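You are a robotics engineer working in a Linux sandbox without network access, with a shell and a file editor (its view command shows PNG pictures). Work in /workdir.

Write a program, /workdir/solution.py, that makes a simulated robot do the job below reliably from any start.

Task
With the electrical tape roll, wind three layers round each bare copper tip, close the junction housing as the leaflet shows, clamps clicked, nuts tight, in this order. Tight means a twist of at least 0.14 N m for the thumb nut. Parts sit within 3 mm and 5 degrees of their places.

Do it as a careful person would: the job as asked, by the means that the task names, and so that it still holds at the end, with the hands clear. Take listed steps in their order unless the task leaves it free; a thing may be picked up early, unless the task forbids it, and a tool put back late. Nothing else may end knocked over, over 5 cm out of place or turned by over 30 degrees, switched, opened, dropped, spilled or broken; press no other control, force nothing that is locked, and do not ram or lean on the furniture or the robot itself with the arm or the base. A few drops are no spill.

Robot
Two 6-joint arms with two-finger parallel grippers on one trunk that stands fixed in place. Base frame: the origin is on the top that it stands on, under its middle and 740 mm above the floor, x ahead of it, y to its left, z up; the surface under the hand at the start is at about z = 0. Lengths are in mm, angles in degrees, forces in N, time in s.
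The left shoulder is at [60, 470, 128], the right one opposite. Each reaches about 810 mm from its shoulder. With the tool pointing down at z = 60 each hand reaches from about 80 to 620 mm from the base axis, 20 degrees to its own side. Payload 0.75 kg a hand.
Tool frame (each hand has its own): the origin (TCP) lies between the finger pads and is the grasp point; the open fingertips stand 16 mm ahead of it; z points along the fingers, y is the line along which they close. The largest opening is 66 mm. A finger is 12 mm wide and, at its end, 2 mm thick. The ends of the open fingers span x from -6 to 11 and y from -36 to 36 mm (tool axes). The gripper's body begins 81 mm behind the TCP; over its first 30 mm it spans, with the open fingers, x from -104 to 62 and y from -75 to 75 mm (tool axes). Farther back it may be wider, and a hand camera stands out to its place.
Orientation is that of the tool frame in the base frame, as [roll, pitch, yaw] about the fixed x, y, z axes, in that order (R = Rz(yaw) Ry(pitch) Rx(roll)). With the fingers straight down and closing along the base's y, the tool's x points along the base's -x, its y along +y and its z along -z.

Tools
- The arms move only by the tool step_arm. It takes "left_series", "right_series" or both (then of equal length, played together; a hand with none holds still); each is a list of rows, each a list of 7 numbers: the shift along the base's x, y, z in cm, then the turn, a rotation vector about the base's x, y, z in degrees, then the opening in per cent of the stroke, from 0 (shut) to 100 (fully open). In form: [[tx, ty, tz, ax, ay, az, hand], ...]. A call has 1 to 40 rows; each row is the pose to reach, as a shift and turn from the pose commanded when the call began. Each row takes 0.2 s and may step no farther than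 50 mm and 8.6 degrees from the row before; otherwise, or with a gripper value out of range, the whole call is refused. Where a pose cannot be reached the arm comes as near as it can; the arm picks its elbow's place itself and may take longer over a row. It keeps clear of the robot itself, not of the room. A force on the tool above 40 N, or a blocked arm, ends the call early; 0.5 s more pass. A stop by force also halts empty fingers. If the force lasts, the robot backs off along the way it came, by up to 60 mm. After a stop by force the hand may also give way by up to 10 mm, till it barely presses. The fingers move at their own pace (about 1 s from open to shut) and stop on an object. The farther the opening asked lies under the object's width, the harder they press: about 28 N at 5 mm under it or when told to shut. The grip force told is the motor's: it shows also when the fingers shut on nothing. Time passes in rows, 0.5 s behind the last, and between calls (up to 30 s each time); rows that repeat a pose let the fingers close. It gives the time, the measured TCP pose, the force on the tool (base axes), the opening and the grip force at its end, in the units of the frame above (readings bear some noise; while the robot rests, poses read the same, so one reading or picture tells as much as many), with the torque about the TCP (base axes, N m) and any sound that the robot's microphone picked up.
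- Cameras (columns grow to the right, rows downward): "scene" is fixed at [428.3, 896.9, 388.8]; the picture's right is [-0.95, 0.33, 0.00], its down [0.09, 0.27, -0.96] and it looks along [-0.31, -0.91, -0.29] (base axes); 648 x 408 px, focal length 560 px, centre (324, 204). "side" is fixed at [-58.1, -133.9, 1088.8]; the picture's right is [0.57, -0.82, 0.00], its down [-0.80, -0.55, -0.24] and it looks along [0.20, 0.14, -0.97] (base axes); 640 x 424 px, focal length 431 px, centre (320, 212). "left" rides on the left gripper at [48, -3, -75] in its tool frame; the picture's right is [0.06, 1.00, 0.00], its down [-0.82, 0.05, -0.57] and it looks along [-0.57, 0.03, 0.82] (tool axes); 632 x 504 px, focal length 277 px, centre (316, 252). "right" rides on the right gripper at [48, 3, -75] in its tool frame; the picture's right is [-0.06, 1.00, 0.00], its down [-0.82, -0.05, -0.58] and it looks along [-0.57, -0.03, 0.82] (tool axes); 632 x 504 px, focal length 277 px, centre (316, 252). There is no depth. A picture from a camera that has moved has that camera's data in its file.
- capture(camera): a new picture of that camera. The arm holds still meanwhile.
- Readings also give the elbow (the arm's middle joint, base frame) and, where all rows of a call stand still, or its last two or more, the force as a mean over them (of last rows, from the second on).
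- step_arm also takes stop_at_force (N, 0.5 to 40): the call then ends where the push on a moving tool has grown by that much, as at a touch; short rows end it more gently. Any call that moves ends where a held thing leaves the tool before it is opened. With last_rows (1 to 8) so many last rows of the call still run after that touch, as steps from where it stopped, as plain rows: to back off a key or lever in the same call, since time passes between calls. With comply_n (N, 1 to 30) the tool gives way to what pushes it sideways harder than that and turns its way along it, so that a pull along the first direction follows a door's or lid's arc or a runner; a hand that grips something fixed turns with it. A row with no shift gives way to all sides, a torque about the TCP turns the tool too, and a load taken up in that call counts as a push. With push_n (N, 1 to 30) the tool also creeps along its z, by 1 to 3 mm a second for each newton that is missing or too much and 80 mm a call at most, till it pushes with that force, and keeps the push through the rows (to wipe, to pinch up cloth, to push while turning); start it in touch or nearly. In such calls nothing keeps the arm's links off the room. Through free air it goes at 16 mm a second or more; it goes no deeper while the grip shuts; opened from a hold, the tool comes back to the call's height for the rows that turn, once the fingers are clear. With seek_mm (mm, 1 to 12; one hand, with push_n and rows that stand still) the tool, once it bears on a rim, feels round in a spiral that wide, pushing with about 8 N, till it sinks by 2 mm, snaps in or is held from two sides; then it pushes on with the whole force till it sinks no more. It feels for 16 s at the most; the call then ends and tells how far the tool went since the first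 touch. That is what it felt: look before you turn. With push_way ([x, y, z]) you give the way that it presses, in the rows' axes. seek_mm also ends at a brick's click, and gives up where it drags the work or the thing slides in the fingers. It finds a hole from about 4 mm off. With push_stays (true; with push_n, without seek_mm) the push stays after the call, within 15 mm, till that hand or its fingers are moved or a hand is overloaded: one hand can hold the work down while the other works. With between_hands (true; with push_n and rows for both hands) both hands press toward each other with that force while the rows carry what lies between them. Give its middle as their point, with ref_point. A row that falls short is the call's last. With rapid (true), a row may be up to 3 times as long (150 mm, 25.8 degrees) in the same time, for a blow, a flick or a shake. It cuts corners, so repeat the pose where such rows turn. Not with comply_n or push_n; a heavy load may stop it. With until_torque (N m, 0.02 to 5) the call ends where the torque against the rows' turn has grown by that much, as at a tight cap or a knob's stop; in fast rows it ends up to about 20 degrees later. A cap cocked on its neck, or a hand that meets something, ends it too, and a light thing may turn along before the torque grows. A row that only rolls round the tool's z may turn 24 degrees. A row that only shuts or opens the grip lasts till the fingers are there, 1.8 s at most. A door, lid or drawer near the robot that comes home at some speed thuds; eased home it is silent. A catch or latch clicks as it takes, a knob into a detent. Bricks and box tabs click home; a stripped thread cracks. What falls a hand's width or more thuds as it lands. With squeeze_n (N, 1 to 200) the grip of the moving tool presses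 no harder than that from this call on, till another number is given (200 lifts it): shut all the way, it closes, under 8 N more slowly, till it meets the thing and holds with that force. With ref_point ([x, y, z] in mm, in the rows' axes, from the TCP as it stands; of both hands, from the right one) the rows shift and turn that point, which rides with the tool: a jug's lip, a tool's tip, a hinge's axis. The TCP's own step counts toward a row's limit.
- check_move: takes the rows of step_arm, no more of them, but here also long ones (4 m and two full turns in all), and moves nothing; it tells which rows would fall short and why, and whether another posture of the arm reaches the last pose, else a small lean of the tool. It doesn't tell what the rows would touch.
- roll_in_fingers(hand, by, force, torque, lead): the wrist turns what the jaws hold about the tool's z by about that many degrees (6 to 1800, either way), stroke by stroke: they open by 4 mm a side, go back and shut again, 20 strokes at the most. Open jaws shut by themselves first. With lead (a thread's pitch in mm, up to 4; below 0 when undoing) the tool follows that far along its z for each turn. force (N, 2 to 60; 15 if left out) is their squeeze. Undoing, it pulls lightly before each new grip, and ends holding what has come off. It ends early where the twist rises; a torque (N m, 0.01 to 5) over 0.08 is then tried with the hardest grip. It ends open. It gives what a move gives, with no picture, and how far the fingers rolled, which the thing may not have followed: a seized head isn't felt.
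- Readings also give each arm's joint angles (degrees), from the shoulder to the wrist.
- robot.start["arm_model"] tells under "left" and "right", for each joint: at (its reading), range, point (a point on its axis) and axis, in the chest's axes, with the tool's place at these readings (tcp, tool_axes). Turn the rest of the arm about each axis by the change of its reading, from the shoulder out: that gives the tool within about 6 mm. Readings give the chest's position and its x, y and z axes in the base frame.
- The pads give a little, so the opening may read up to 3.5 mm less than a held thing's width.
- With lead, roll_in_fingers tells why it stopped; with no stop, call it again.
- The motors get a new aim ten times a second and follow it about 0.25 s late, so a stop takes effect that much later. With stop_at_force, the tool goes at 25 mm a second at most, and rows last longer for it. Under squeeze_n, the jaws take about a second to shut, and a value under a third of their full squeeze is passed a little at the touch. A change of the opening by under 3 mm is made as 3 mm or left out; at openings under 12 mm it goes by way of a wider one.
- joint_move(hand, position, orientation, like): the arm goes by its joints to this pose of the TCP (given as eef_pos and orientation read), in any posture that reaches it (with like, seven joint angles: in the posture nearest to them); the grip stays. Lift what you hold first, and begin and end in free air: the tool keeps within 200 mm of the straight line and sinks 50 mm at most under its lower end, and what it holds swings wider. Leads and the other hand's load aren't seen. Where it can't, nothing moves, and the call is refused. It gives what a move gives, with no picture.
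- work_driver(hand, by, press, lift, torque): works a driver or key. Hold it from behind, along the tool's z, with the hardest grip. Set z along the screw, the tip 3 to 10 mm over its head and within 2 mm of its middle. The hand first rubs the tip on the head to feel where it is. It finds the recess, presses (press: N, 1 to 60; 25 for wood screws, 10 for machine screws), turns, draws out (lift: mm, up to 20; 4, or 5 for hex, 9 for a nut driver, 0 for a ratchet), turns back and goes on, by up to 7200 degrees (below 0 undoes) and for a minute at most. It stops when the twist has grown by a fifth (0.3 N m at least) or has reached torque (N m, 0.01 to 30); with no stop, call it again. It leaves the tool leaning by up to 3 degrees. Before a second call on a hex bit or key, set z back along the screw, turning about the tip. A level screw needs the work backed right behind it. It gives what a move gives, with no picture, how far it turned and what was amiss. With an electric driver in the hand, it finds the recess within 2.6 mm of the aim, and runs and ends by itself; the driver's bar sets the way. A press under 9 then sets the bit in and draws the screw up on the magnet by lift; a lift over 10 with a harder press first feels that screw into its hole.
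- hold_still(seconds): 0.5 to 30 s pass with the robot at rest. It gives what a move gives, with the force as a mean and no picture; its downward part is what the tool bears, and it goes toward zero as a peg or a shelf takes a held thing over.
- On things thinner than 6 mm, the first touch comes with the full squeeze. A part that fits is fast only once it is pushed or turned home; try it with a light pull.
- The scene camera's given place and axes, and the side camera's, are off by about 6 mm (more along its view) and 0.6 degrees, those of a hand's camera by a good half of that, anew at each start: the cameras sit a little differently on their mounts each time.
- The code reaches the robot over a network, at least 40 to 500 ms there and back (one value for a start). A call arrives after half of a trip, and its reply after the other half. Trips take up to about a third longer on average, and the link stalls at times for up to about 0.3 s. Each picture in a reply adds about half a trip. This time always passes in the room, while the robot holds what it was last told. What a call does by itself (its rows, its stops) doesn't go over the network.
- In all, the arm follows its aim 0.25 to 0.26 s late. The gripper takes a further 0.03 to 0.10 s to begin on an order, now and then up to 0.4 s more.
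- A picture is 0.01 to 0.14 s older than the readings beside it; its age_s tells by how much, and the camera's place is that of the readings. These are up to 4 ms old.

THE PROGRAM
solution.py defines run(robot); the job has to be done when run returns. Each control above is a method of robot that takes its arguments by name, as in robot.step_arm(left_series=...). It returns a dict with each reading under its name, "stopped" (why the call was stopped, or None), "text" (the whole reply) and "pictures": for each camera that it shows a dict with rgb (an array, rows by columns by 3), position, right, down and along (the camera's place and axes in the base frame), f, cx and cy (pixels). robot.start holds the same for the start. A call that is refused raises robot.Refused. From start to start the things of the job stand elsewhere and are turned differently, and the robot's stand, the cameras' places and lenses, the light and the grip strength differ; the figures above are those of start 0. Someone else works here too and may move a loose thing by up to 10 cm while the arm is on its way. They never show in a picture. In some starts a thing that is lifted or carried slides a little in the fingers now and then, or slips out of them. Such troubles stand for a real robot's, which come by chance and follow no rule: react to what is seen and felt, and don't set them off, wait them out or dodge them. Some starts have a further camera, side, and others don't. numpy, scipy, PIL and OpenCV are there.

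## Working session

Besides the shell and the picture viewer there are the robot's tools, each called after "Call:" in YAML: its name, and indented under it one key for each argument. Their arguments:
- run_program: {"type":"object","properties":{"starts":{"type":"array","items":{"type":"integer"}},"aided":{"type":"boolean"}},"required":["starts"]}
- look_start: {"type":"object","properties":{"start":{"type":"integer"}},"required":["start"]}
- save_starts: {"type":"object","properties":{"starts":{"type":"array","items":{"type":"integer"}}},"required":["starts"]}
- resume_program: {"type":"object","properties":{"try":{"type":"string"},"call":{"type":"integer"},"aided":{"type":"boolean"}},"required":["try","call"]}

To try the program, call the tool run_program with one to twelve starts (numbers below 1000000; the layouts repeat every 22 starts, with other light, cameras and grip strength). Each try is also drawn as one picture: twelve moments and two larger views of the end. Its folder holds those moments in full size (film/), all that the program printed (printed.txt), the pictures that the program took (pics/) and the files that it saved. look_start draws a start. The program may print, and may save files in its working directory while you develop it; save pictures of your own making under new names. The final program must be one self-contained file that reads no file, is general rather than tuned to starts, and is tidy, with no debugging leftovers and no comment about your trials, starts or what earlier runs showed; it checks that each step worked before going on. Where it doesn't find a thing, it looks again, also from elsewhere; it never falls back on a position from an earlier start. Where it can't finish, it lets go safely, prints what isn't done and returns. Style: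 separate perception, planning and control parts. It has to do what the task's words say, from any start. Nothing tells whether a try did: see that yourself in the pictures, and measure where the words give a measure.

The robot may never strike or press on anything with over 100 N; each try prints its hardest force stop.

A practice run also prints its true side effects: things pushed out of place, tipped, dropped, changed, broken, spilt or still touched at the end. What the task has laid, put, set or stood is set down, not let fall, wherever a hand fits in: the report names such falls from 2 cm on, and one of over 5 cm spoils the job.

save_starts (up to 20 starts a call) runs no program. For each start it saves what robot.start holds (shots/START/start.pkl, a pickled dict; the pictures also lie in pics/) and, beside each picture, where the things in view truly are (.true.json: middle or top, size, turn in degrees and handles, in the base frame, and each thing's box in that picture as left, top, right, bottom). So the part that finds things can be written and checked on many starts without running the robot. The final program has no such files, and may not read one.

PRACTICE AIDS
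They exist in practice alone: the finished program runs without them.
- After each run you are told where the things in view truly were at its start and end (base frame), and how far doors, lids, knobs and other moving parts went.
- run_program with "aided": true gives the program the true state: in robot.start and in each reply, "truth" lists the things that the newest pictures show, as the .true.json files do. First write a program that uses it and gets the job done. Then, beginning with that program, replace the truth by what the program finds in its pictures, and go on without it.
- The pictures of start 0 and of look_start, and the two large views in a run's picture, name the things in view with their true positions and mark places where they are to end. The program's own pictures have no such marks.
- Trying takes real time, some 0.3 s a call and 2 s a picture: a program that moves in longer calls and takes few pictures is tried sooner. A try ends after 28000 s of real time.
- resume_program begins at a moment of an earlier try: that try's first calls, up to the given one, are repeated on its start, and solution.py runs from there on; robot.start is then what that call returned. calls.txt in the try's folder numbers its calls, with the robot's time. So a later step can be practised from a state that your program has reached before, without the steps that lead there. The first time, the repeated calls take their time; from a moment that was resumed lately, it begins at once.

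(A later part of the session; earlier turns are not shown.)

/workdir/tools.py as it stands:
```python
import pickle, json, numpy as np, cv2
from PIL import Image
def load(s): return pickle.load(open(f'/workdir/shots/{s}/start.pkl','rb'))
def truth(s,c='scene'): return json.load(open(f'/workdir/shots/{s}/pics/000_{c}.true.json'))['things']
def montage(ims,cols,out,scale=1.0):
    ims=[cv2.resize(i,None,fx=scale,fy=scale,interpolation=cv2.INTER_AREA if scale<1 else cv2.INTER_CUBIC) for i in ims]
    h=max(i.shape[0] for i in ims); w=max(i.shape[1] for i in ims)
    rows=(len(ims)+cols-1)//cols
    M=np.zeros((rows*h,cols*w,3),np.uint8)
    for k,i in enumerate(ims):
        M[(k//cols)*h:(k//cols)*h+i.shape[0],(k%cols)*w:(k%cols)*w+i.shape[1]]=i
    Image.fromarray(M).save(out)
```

View /workdir/pics/m1.png

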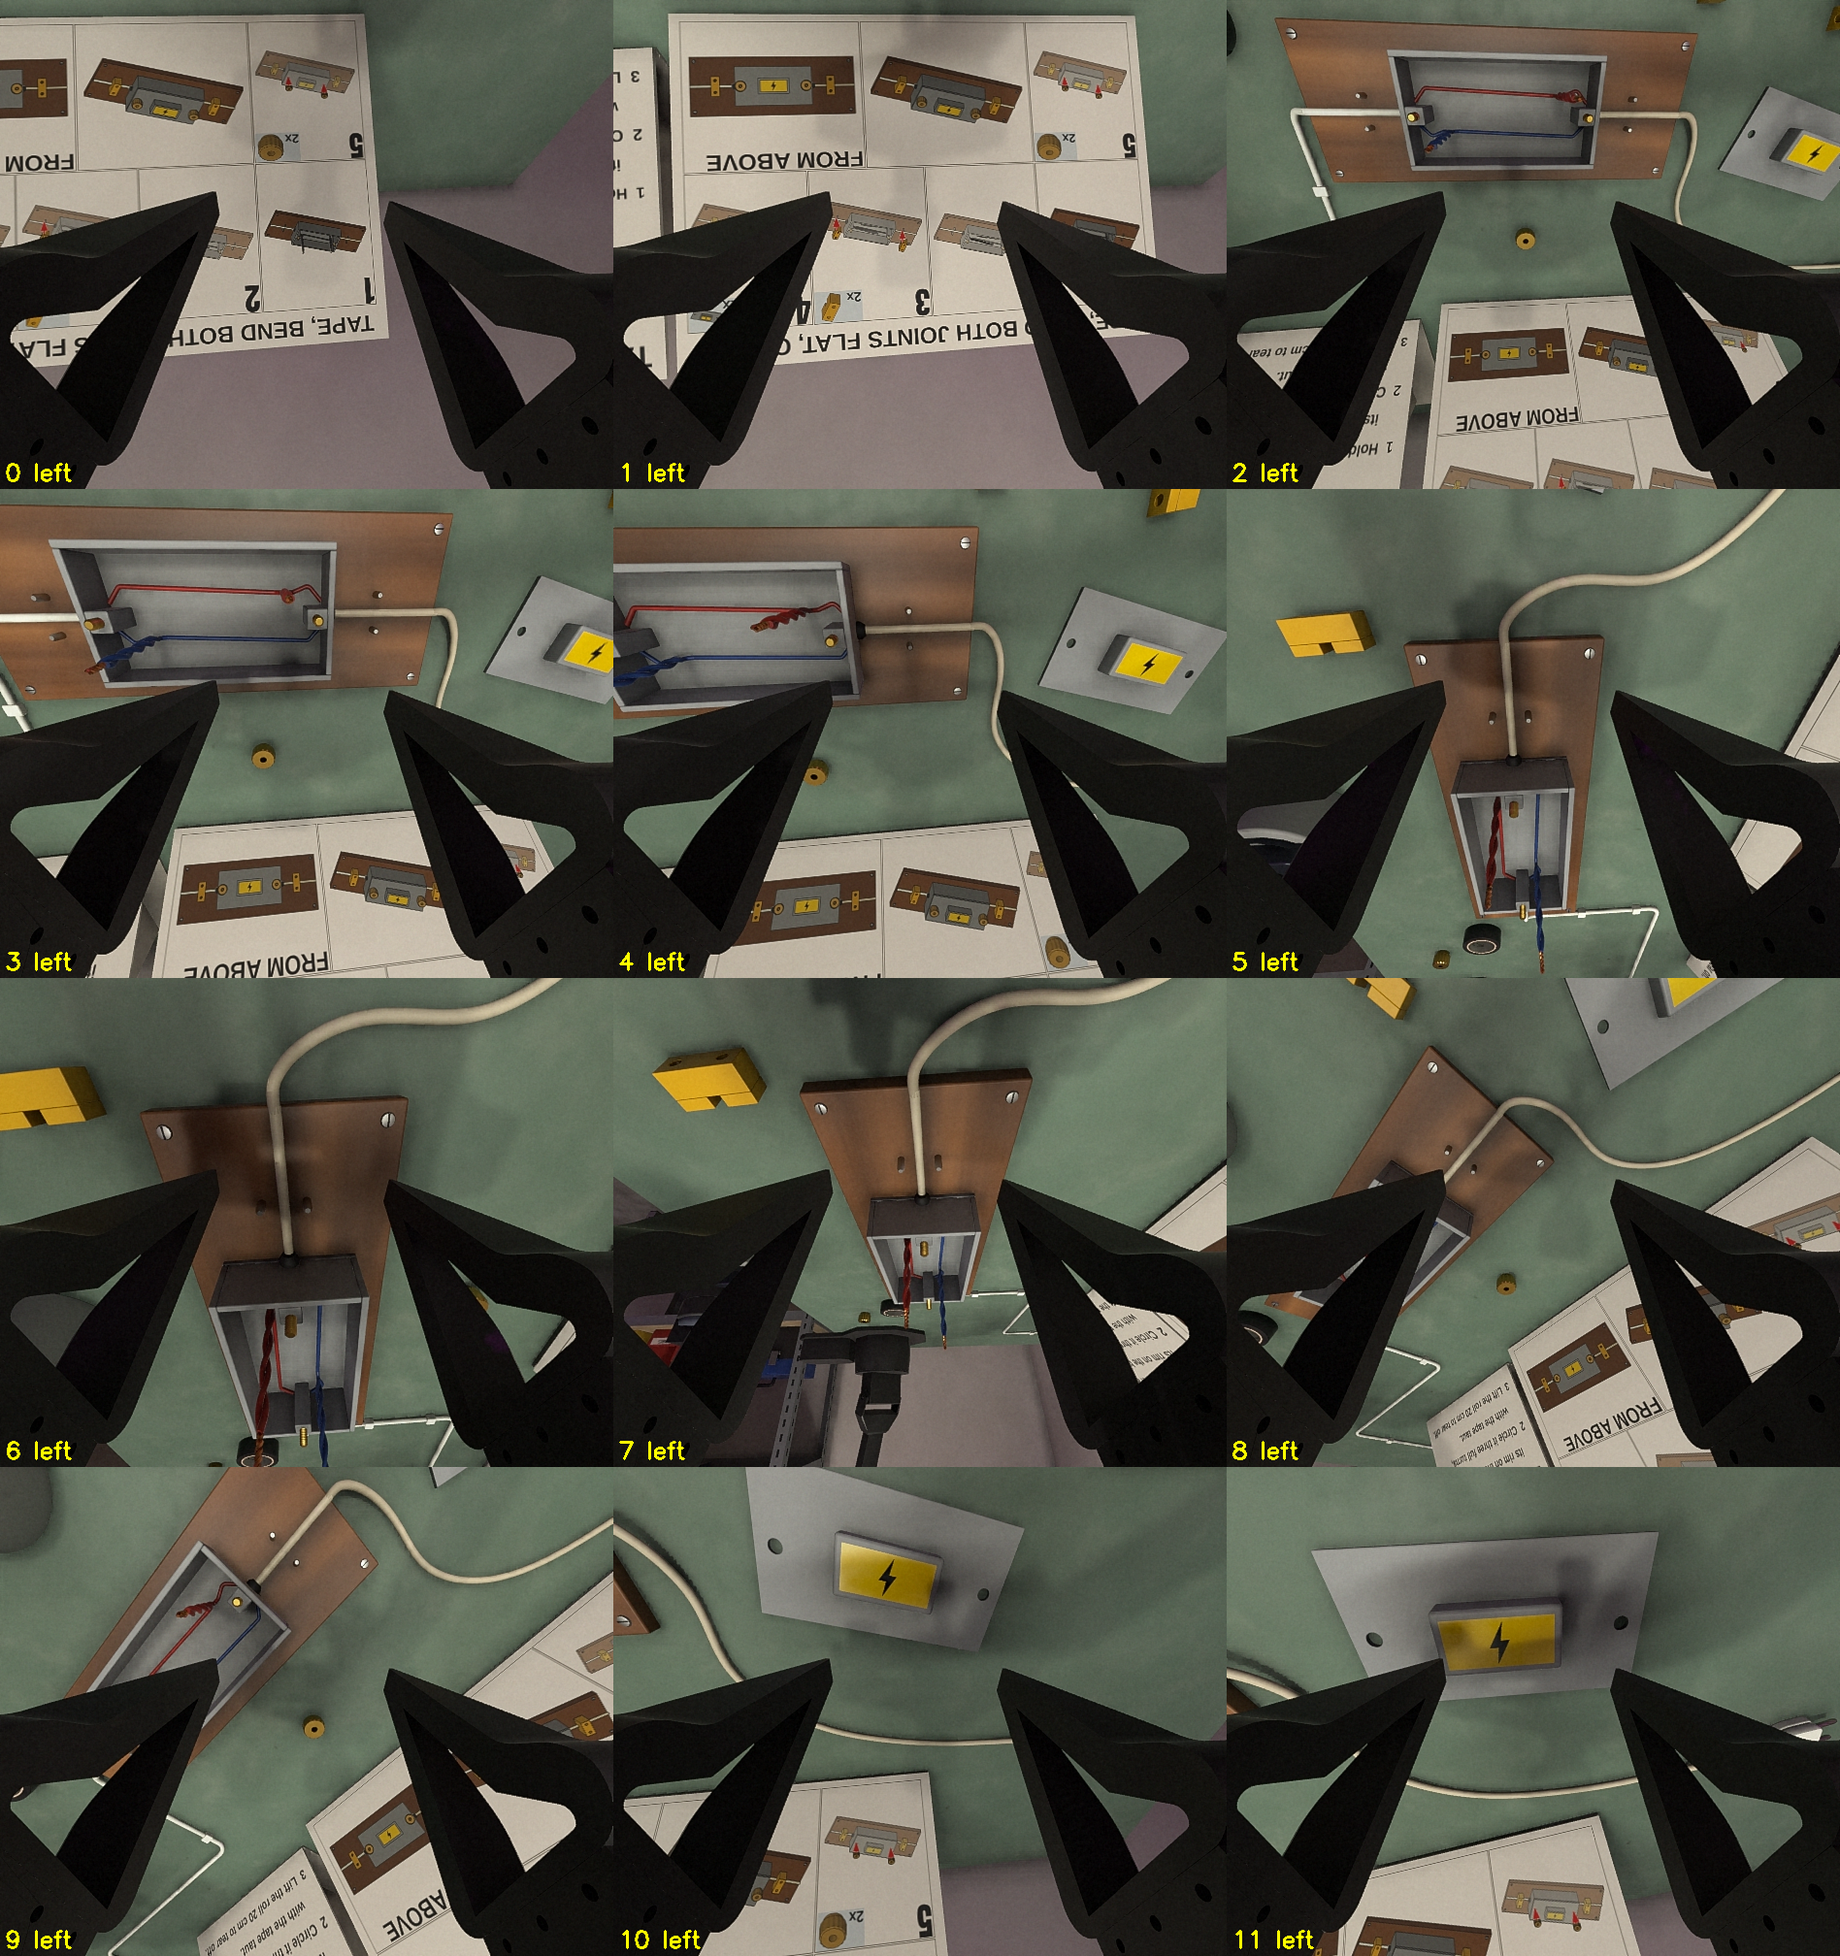

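View /workdir/pics/m2.png

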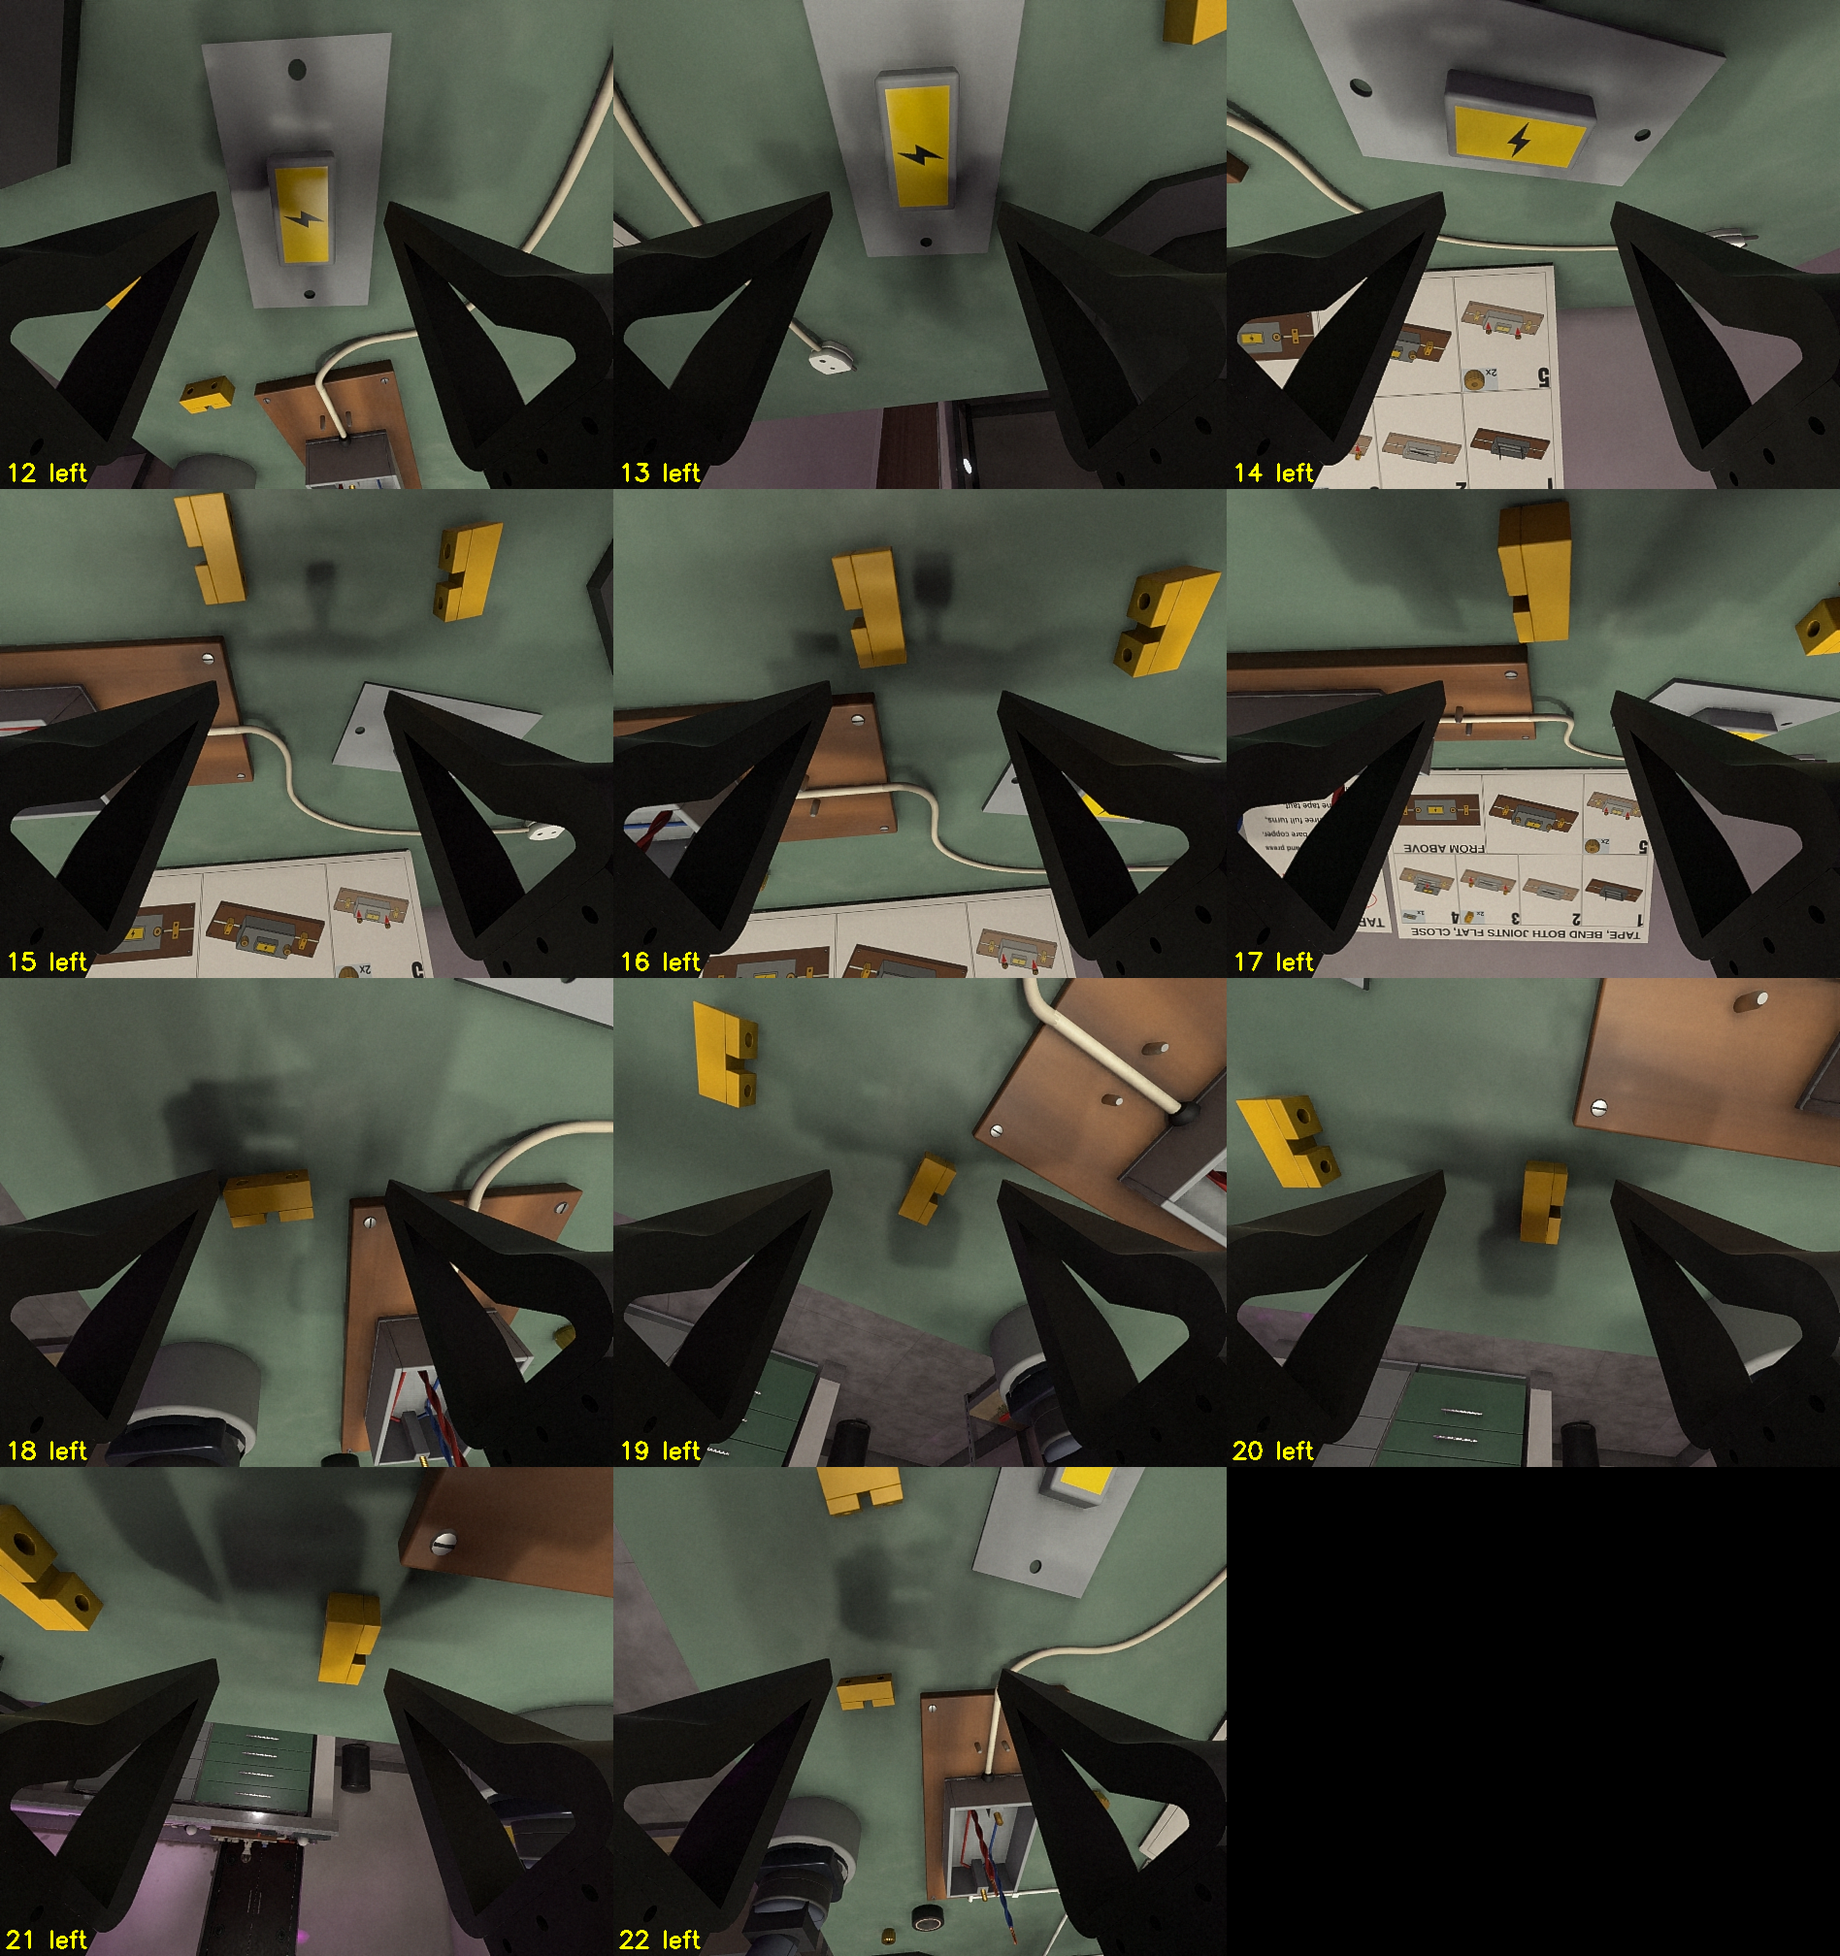

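View /workdir/pics/m3.png

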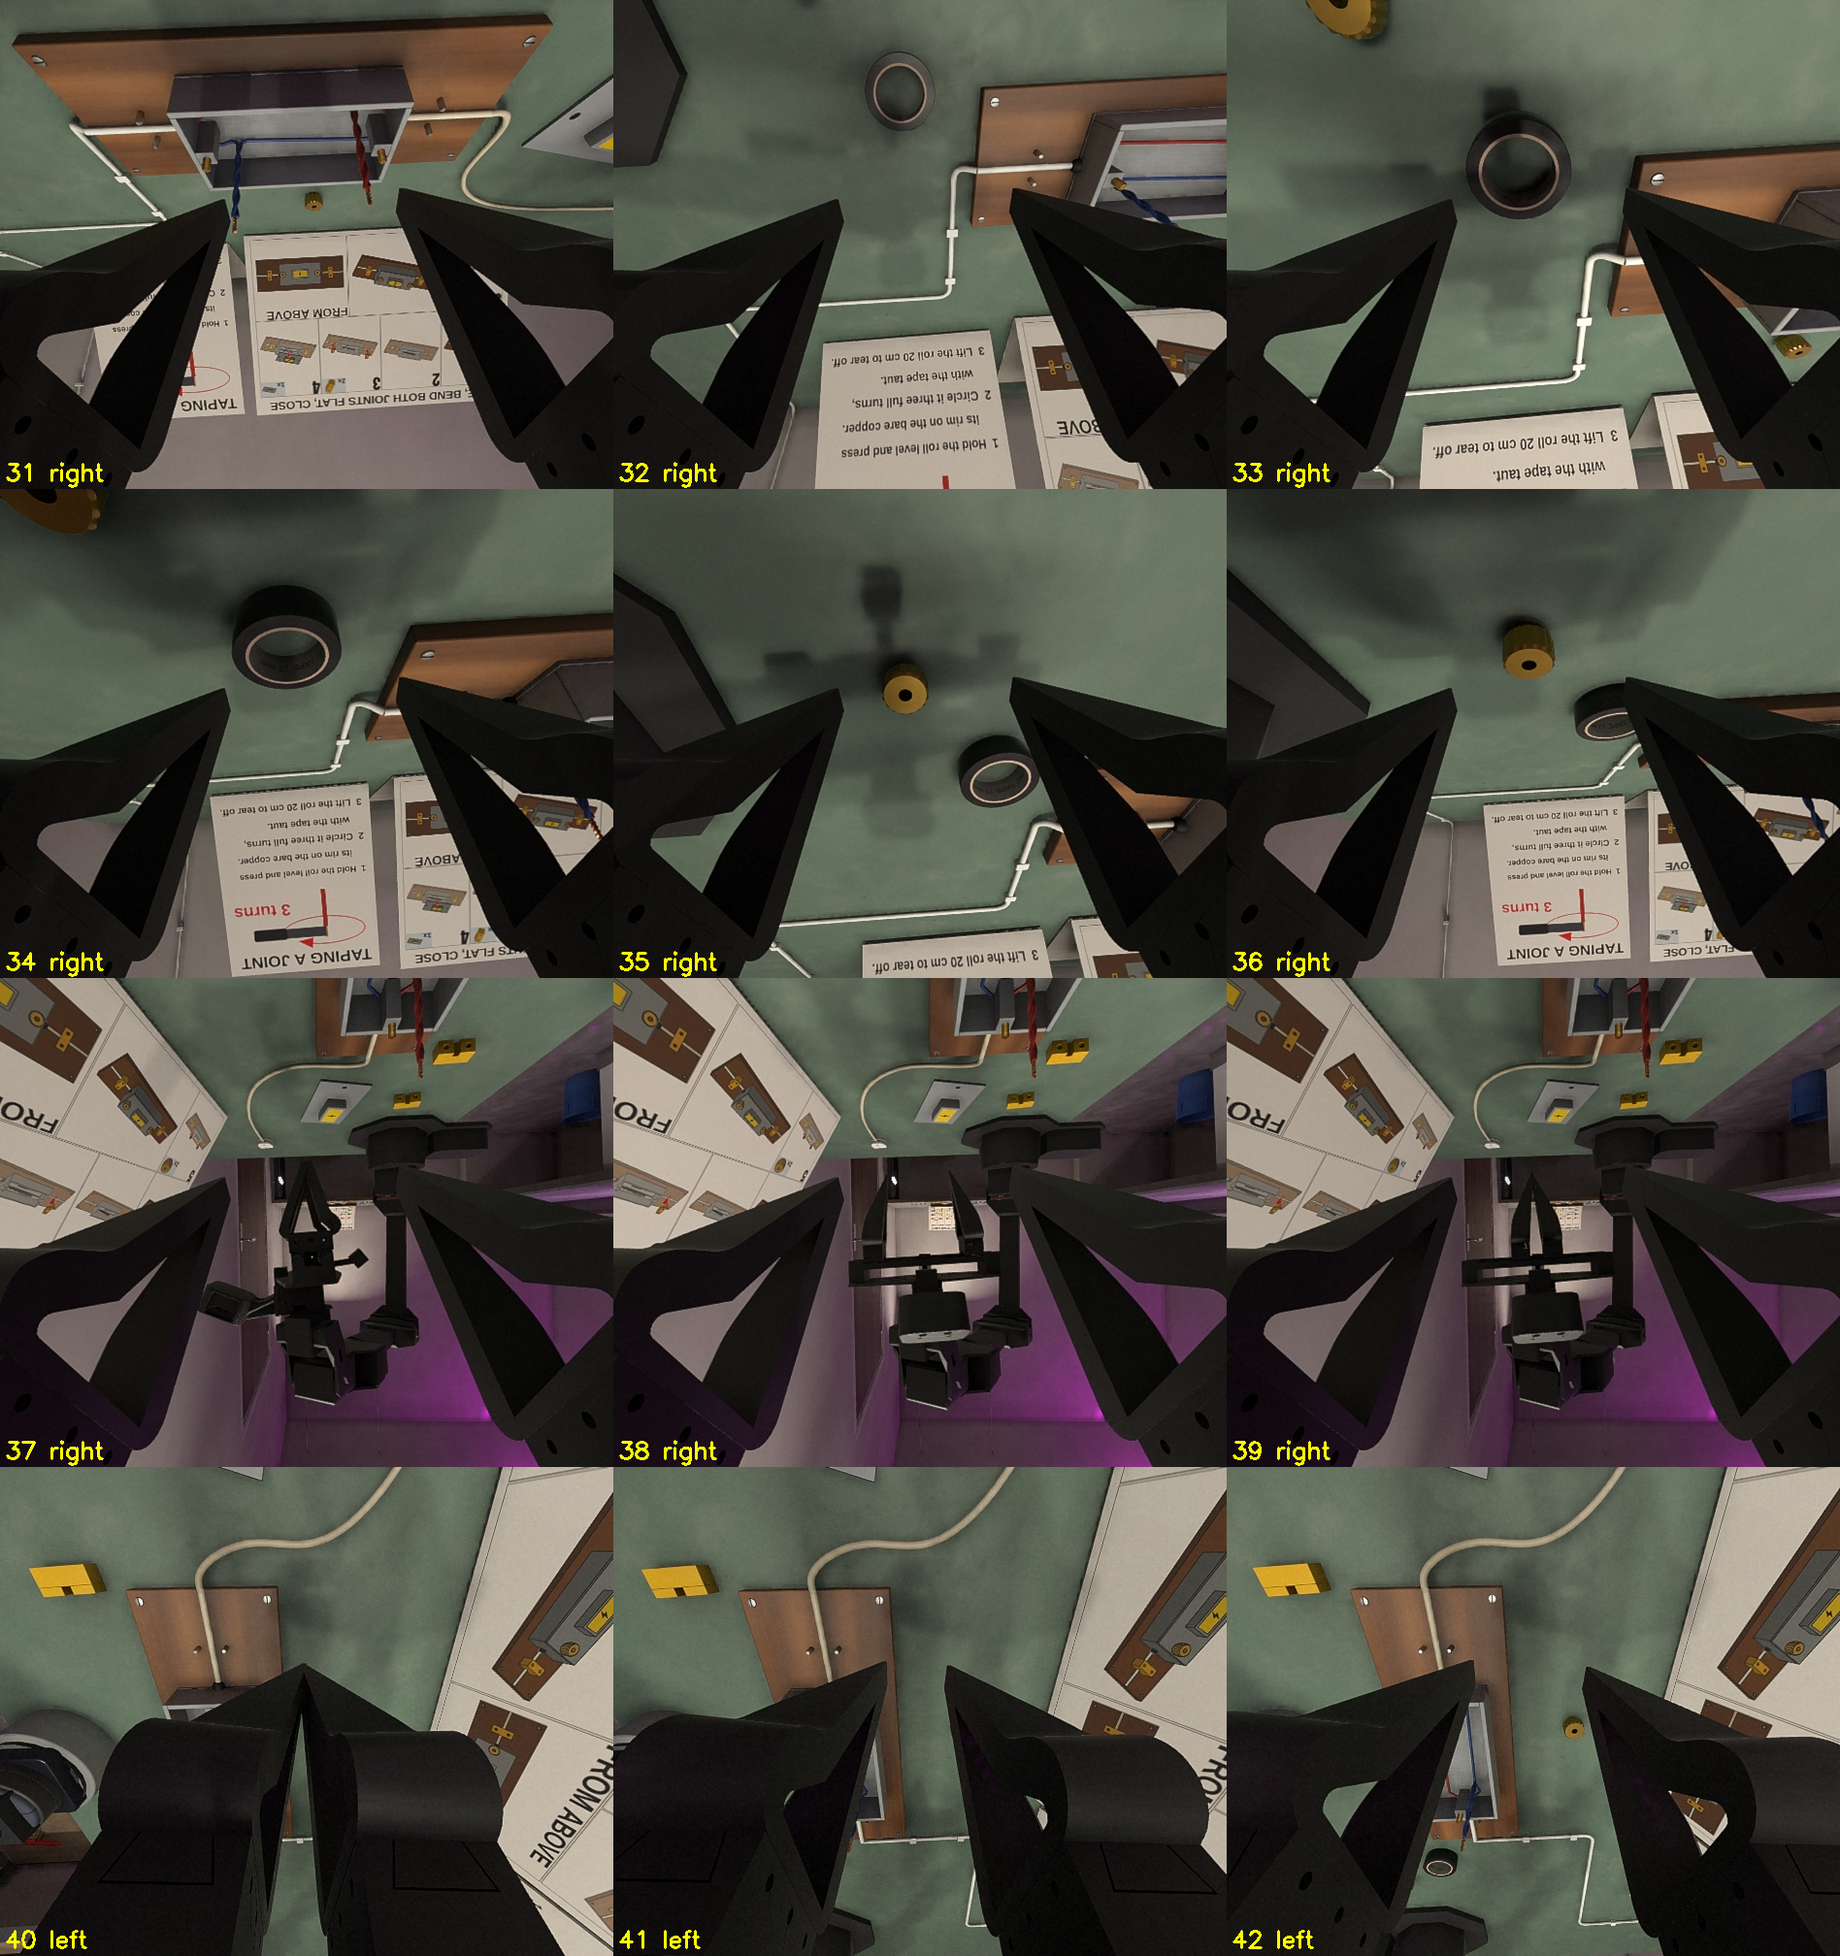

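```bash
cd /workdir; cat >> tools.py <<'EOF'
def crop(im,x0,y0,x1,y1,z=4,gamma=1.0,grid=0):
    c=im[max(y0,0):y1,max(x0,0):x1]
    if gamma!=1: c=(255*(c/255.)**gamma).astype(np.uint8)
    c=cv2.resize(c,None,fx=z,fy=z,interpolation=cv2.INTER_CUBIC)
    if grid:
        for x in range((x0//grid+1)*grid,x1,grid):
            cv2.line(c,(int((x-x0+.5)*z),0),(int((x-x0+.5)*z),8),(255,255,0),1); cv2.putText(c,str(x),(int((x-x0)*z)-10,20),0,0.4,(255,255,0),1)
        for y in range((y0//grid+1)*grid,y1,grid):
            cv2.line(c,(0,int((y-y0+.5)*z)),(8,int((y-y0+.5)*z)),(255,255,0),1); cv2.putText(c,str(y),(10,int((y-y0)*z)+5),0,0.4,(255,255,0),1)
    return c
def pics(f):
    L=pickle.load(open(f,'rb'))
    return [dict(list(r['pictures'].values())[0],cam=list(r['pictures'])[0]) for r in L]
EOF
python3 - <<'EOF'
from tools import *
P=pics('runs/004_start0/log.pkl');Q=pics('runs/003_start0/log.pkl')
g=0.7
montage([crop(P[6]['rgb'],220,210,380,410,3,g),crop(P[4]['rgb'],130,60,330,230,3,g),crop(P[16]['rgb'],490,60,632,210,4,g),crop(P[21]['rgb'],0,20,130,180,4,g),crop(Q[11]['rgb'],260,190,400,390,3,g),crop(P[34]['rgb'],225,85,365,215,4,g),
crop(P[36]['rgb'],270,125,350,205,6,g),crop(P[0]['rgb'][::-1,::-1].copy(),240,235,380,300,4,1),crop(P[1]['rgb'][::-1,::-1].copy(),200,230,420,310,3,1)],3,'pics/m1.png')
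EOF
```

```text
(no output)
```

View /workdir/pics/m1.png

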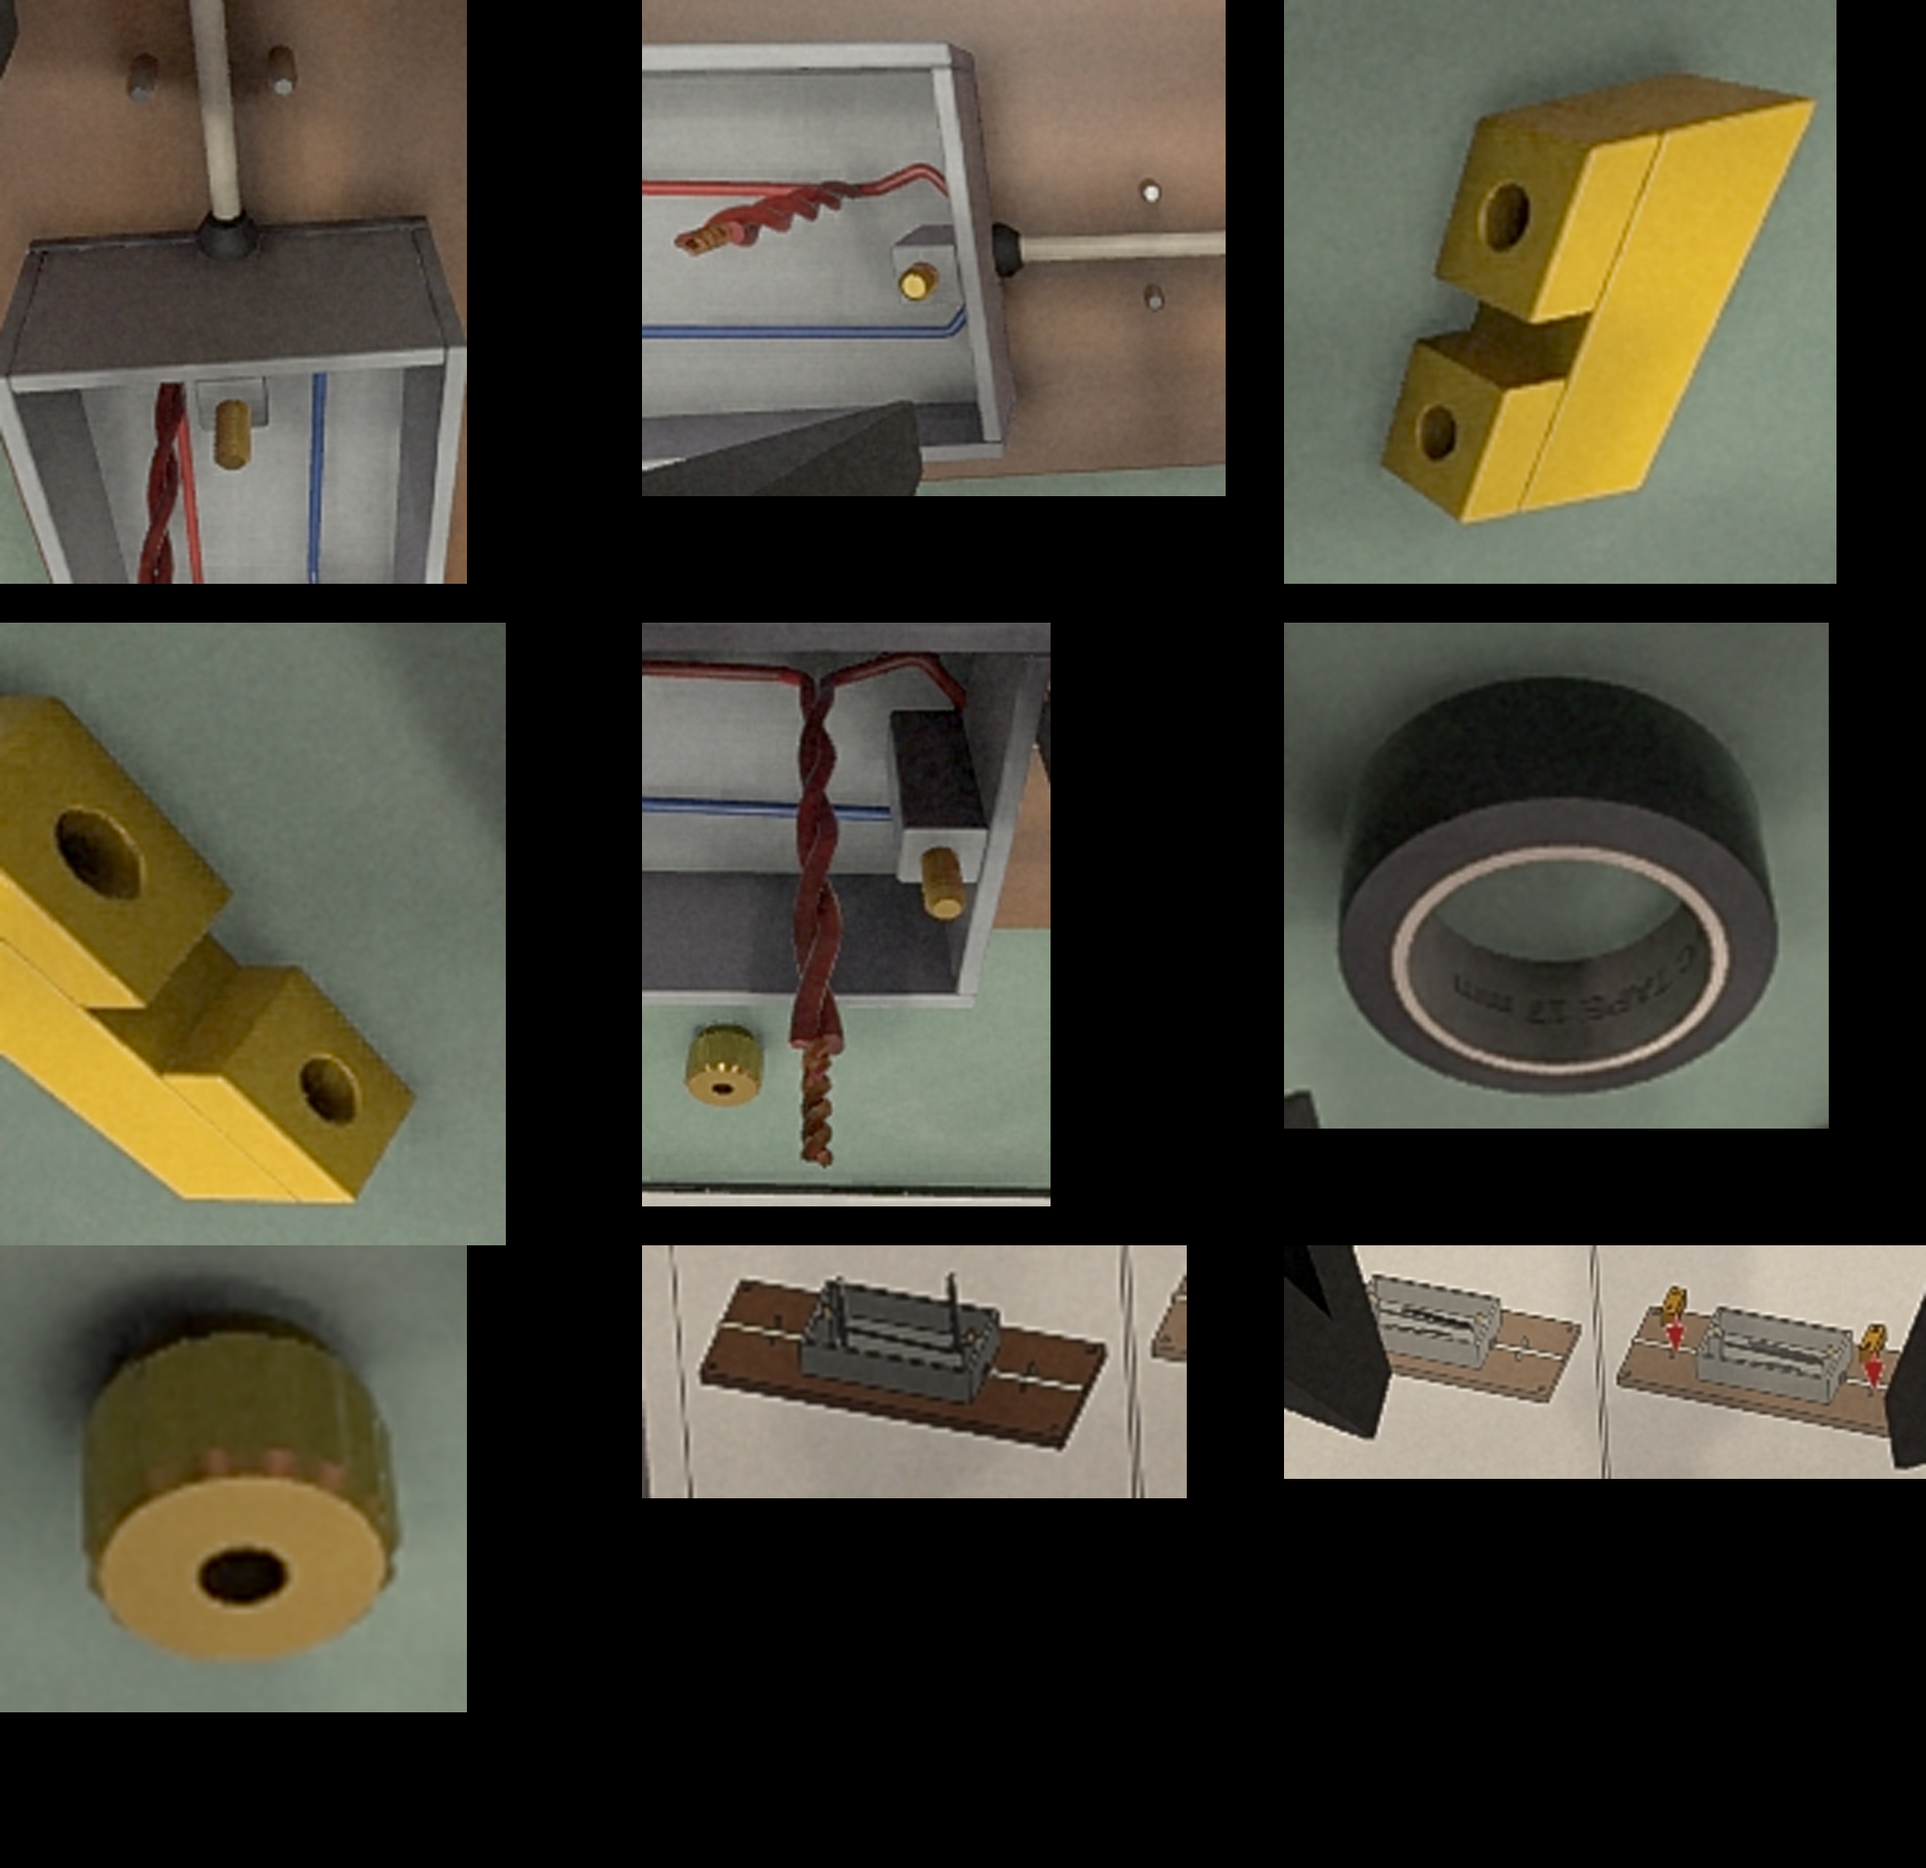

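```bash
cd /workdir; cat > dev/geo.py <<'EOF'
import sys; sys.path.insert(0,'/workdir')
from tools import *
from scipy.spatial.transform import Rotation as Rot
from scipy.ndimage import map_coordinates, gaussian_filter1d
from scipy.optimize import least_squares
def rv(v): return Rot.from_rotvec(np.radians(v)).as_matrix()
def tov(R): return np.degrees(Rot.from_matrix(R).as_rotvec())
def camR(p):
    R=np.column_stack([p['right'],p['down'],p['along']]); u,_,v=np.linalg.svd(R); return u@v
def proj(X,c,R,p,f=None):
    Y=(X-c)@R; f=f or p['f']
    return np.stack([f*Y[...,0]/Y[...,2]+p['cx']-.5,f*Y[...,1]/Y[...,2]+p['cy']-.5],-1),Y[...,2]
def hidden(X,c,boxes,eps=0.6):
    d=c-X; L=np.linalg.norm(d,axis=1,keepdims=True); d=d/L; h=np.zeros(len(X),bool)
    for lo,hi in boxes:
        lo=np.array(lo)+.15;hi=np.array(hi)-.15
        with np.errstate(all='ignore'):
            a=(lo-X)/d;b=(hi-X)/d
        t0=np.minimum(a,b).max(1);t1=np.maximum(a,b).min(1)
        h|=(t1>np.maximum(t0,0))
    return h
G0=dict(bx=60.,by=162.5,bz=12.,ox=40.,oy=75.,oz=46.,ix=37.,iy=72.)
def hmodel(g,n=40):
    E=[]
    def rect(x,y,z,kind):
        c=[(x,y,z),(-x,y,z),(-x,-y,z),(x,-y,z)]
        for i in range(4): E.append((np.array(c[i]),np.array(c[(i+1)%4]),kind))
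    rect(g['bx'],g['by'],g['bz'],'bt');rect(g['bx'],g['by'],0,'bb')
    rect(g['ox'],g['oy'],g['oz'],'ot');rect(g['ox'],g['oy'],g['bz'],'ob');rect(g['ix'],g['iy'],g['oz'],'it')
    P=[];T=[];K=[]
    for a,b,k in E:
        t=(np.arange(n)+.5)/n; P.append(a+np.outer(t,b-a));T.append(np.tile((b-a)/np.linalg.norm(b-a),(n,1)));K+=[k]*n
    return np.vstack(P),np.vstack(T),np.array(K)
def hboxes(g):
    return [((-g['bx'],-g['by'],0),(g['bx'],g['by'],g['bz'])),((-g['ox'],-g['oy'],0),(-g['ix'],g['oy'],g['oz'])),((g['ix'],-g['oy'],0),(g['ox'],g['oy'],g['oz'])),((-g['ox'],-g['oy'],0),(g['ox'],-g['iy'],g['oz'])),((-g['ox'],g['iy'],0),(g['ox'],g['oy'],g['oz']))]
def fingermask(rgb):
    g=cv2.GaussianBlur(rgb.max(2),(0,0),1.5); m=(g<52).astype(np.uint8); m[:190]=0
    m=cv2.morphologyEx(m,cv2.MORPH_OPEN,np.ones((7,7),np.uint8))
    n,l=cv2.connectedComponents(m); ids=set(l[-1])|set(l[300:,0])|set(l[300:,-1]); ids-={0}
    return cv2.dilate(np.isin(l,list(ids)).astype(np.uint8),np.ones((9,9),np.uint8))>0
def samp(im,uv):
    return cv2.remap(im,uv[...,0].astype(np.float32),uv[...,1].astype(np.float32),cv2.INTER_LINEAR,borderMode=cv2.BORDER_REPLICATE)
def match(p,c,R,P,T,K,boxes,rng,coarse):
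    uv,z=proj(P,c,R,p);uv2,_=proj(P+T*.1,c,R,p);t=uv2-uv;t/=np.linalg.norm(t,axis=1,keepdims=True);n=np.stack([-t[:,1],t[:,0]],1)
    H,W=p['rgb'].shape[:2]
    ok=(z>20)&(uv[:,0]>4)&(uv[:,0]<W-5)&(uv[:,1]>4)&(uv[:,1]<H-5)&~hidden(P,c,boxes)
    if 'fm' not in p:
        p['fm']=fingermask(p['rgb']).astype(np.float32);I=cv2.GaussianBlur(p['rgb'].astype(np.float32),(0,0),.6);p['I']=I
        w=np.log(I[...,0]+8)-np.log(I[...,1]+8);p['w']=1/(1+np.exp(-(w-.16)/.04))
    ok&=samp(p['fm'],uv[None])[0]<.1
    s=np.arange(-rng,rng+.01,.5)
    pts=uv[:,None]+s[None,:,None]*n[:,None]
    if coarse:
        inward=P.copy();inward[:,:2]*=.95
        sg=np.sign(((proj(inward,c,R,p)[0]-uv)*n).sum(1))
        # board silhouette only
        out=P.copy();out[:,:2]+=np.sign(P[:,:2])*(np.abs(T[:,:2])<.5)*3
        facing=((c-P)[:,:2]*(out-P)[:,:2]).sum(1)>0
        ok&=((K=='bt')&~facing)|((K=='bb')&facing)
        pr=gaussian_filter1d(samp(p['w'],pts),4,axis=1,order=1)*sg[:,None]*(samp(p['fm'],pts)<.1)
        thr=.04
    else:
        pr=sum(samp(p['I'],pts+t[:,None]*k) for k in(-1,0,1))/3
        pr=np.linalg.norm(gaussian_filter1d(pr,1.2,axis=1,order=1),axis=2);thr=1.5
    j=pr[:,1:-1].argmax(1)+1;i=np.arange(len(P));a,b,d=pr[i,j-1],pr[i,j],pr[i,j+1]
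    ok&=(b>=a)&(b>=d)&(b>thr)
    off=s[j]+.25*(a-d)/np.minimum(a-2*b+d,-1e-6)
    return ok,uv+off[:,None]*n,n
def fit(p,c,R,g,stages=((45,1),(30,1),(15,1),(8,1),(5,0),(3,0),(2,0))):
    P,T,K=hmodel(g);c0=c.copy();R0=R.copy();x=np.zeros(6)
    for rng,co in stages:
        ok,q,n=match(p,c,R,P,T,K,hboxes(g),rng,co)
        def res(x): return np.r_[((proj(P[ok],c0+x[:3],rv(x[3:])@R0,p)[0]-q[ok])*n[ok]).sum(1),x[:3]/8,x[3:]/4]
        x=least_squares(res,x,loss='cauchy',f_scale=max(rng/6,.4)).x;c=c0+x[:3];R=rv(x[3:])@R0
    r=res(x)[:-6]
    return c,R,ok.sum(),np.median(np.abs(r))
def overlay(p,c,R,P,boxes=(),col=(0,255,255),z=1):
    im=cv2.resize(p['rgb'],None,fx=z,fy=z,interpolation=cv2.INTER_CUBIC);uv,d=proj(P,c,R,p)
    for u in uv[(d>10)&~hidden(P,c,boxes)]:
        if np.abs(u).max()<3000: cv2.circle(im,(int(((u[0]+.5)*z-.5)*16),int(((u[1]+.5)*z-.5)*16)),12,col,-1,cv2.LINE_AA,4)
    return im
EOF
python3 - <<'EOF'
import sys; sys.path.insert(0,'dev')
from geo import *
P=pics('runs/004_start0/log.pkl')
H=np.array([180.,0,0]);ims=[]
idx=[2,3,4,5,6,7,9,23,24,25,26,27,28,30,31]
for k in idx:
    p=P[k];c0=p['position']-H;R0=camR(p)
    c,R,n,r=fit(p,c0,R0,G0);p['c']=c;p['R']=R
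    print(k,p['cam'],np.round(c-c0,1),np.round(tov(R@R0.T),1),n,round(r,2))
    ims.append(overlay(p,c,R,hmodel(G0)[0],hboxes(G0)))
montage([ims[i] for i in (0,1,4,8,11,14)],3,'pics/m1.png')
pickle.dump(P,open('dev/P4.pkl','wb'))
EOF
```

```text
2 left [-1.4 -3.8  1.4] [ 4.6 -3.7 -3. ] 457 0.36
3 left [-1.2  8.6 -0.7] [ 3.1 -3.7 -4.1] 400 0.43
4 left [-0.6  2.5  0.5] [ 4.8 -3.7 -4.5] 304 0.39
5 left [9.5 8.7 5.4] [ 3.3 -3.8 -5.3] 545 0.34
6 left [9.3 7.  6.3] [ 3.7 -3.7 -5.8] 507 0.4
7 left [ 7.7 10.2  0.4] [ 3.8 -3.6 -6.2] 514 0.29
9 left [ 3.2 -3.5  5.5] [ 6.1 -3.6 -4. ] 323 0.43
23 right [-10.2  10.3   3. ] [ 0.8 -1.6 -0.1] 459 0.36
24 right [-10.1  -3.2   1.7] [ 2.6 -1.8 -0.1] 401 0.41
25 right [-13.4  -4.8  -1.1] [ 2.5 -3.1  0.1] 422 0.38
26 right [-4.2  0.9  1.9] [ 1.3 -2.   0.7] 549 0.42
27 right [-4.1 -0.4  1.1] [ 1.4 -2.   0.8] 540 0.45
28 right [-2.8 -2.8  1.6] [ 1.1 -2.6  0.2] 521 0.27
30 right [-7.   8.9  2. ] [-0.3 -2.   0.2] 357 0.27
31 right [-15.3  -1.5   3.3] [2.4 0.  2.4] 509 0.53
```

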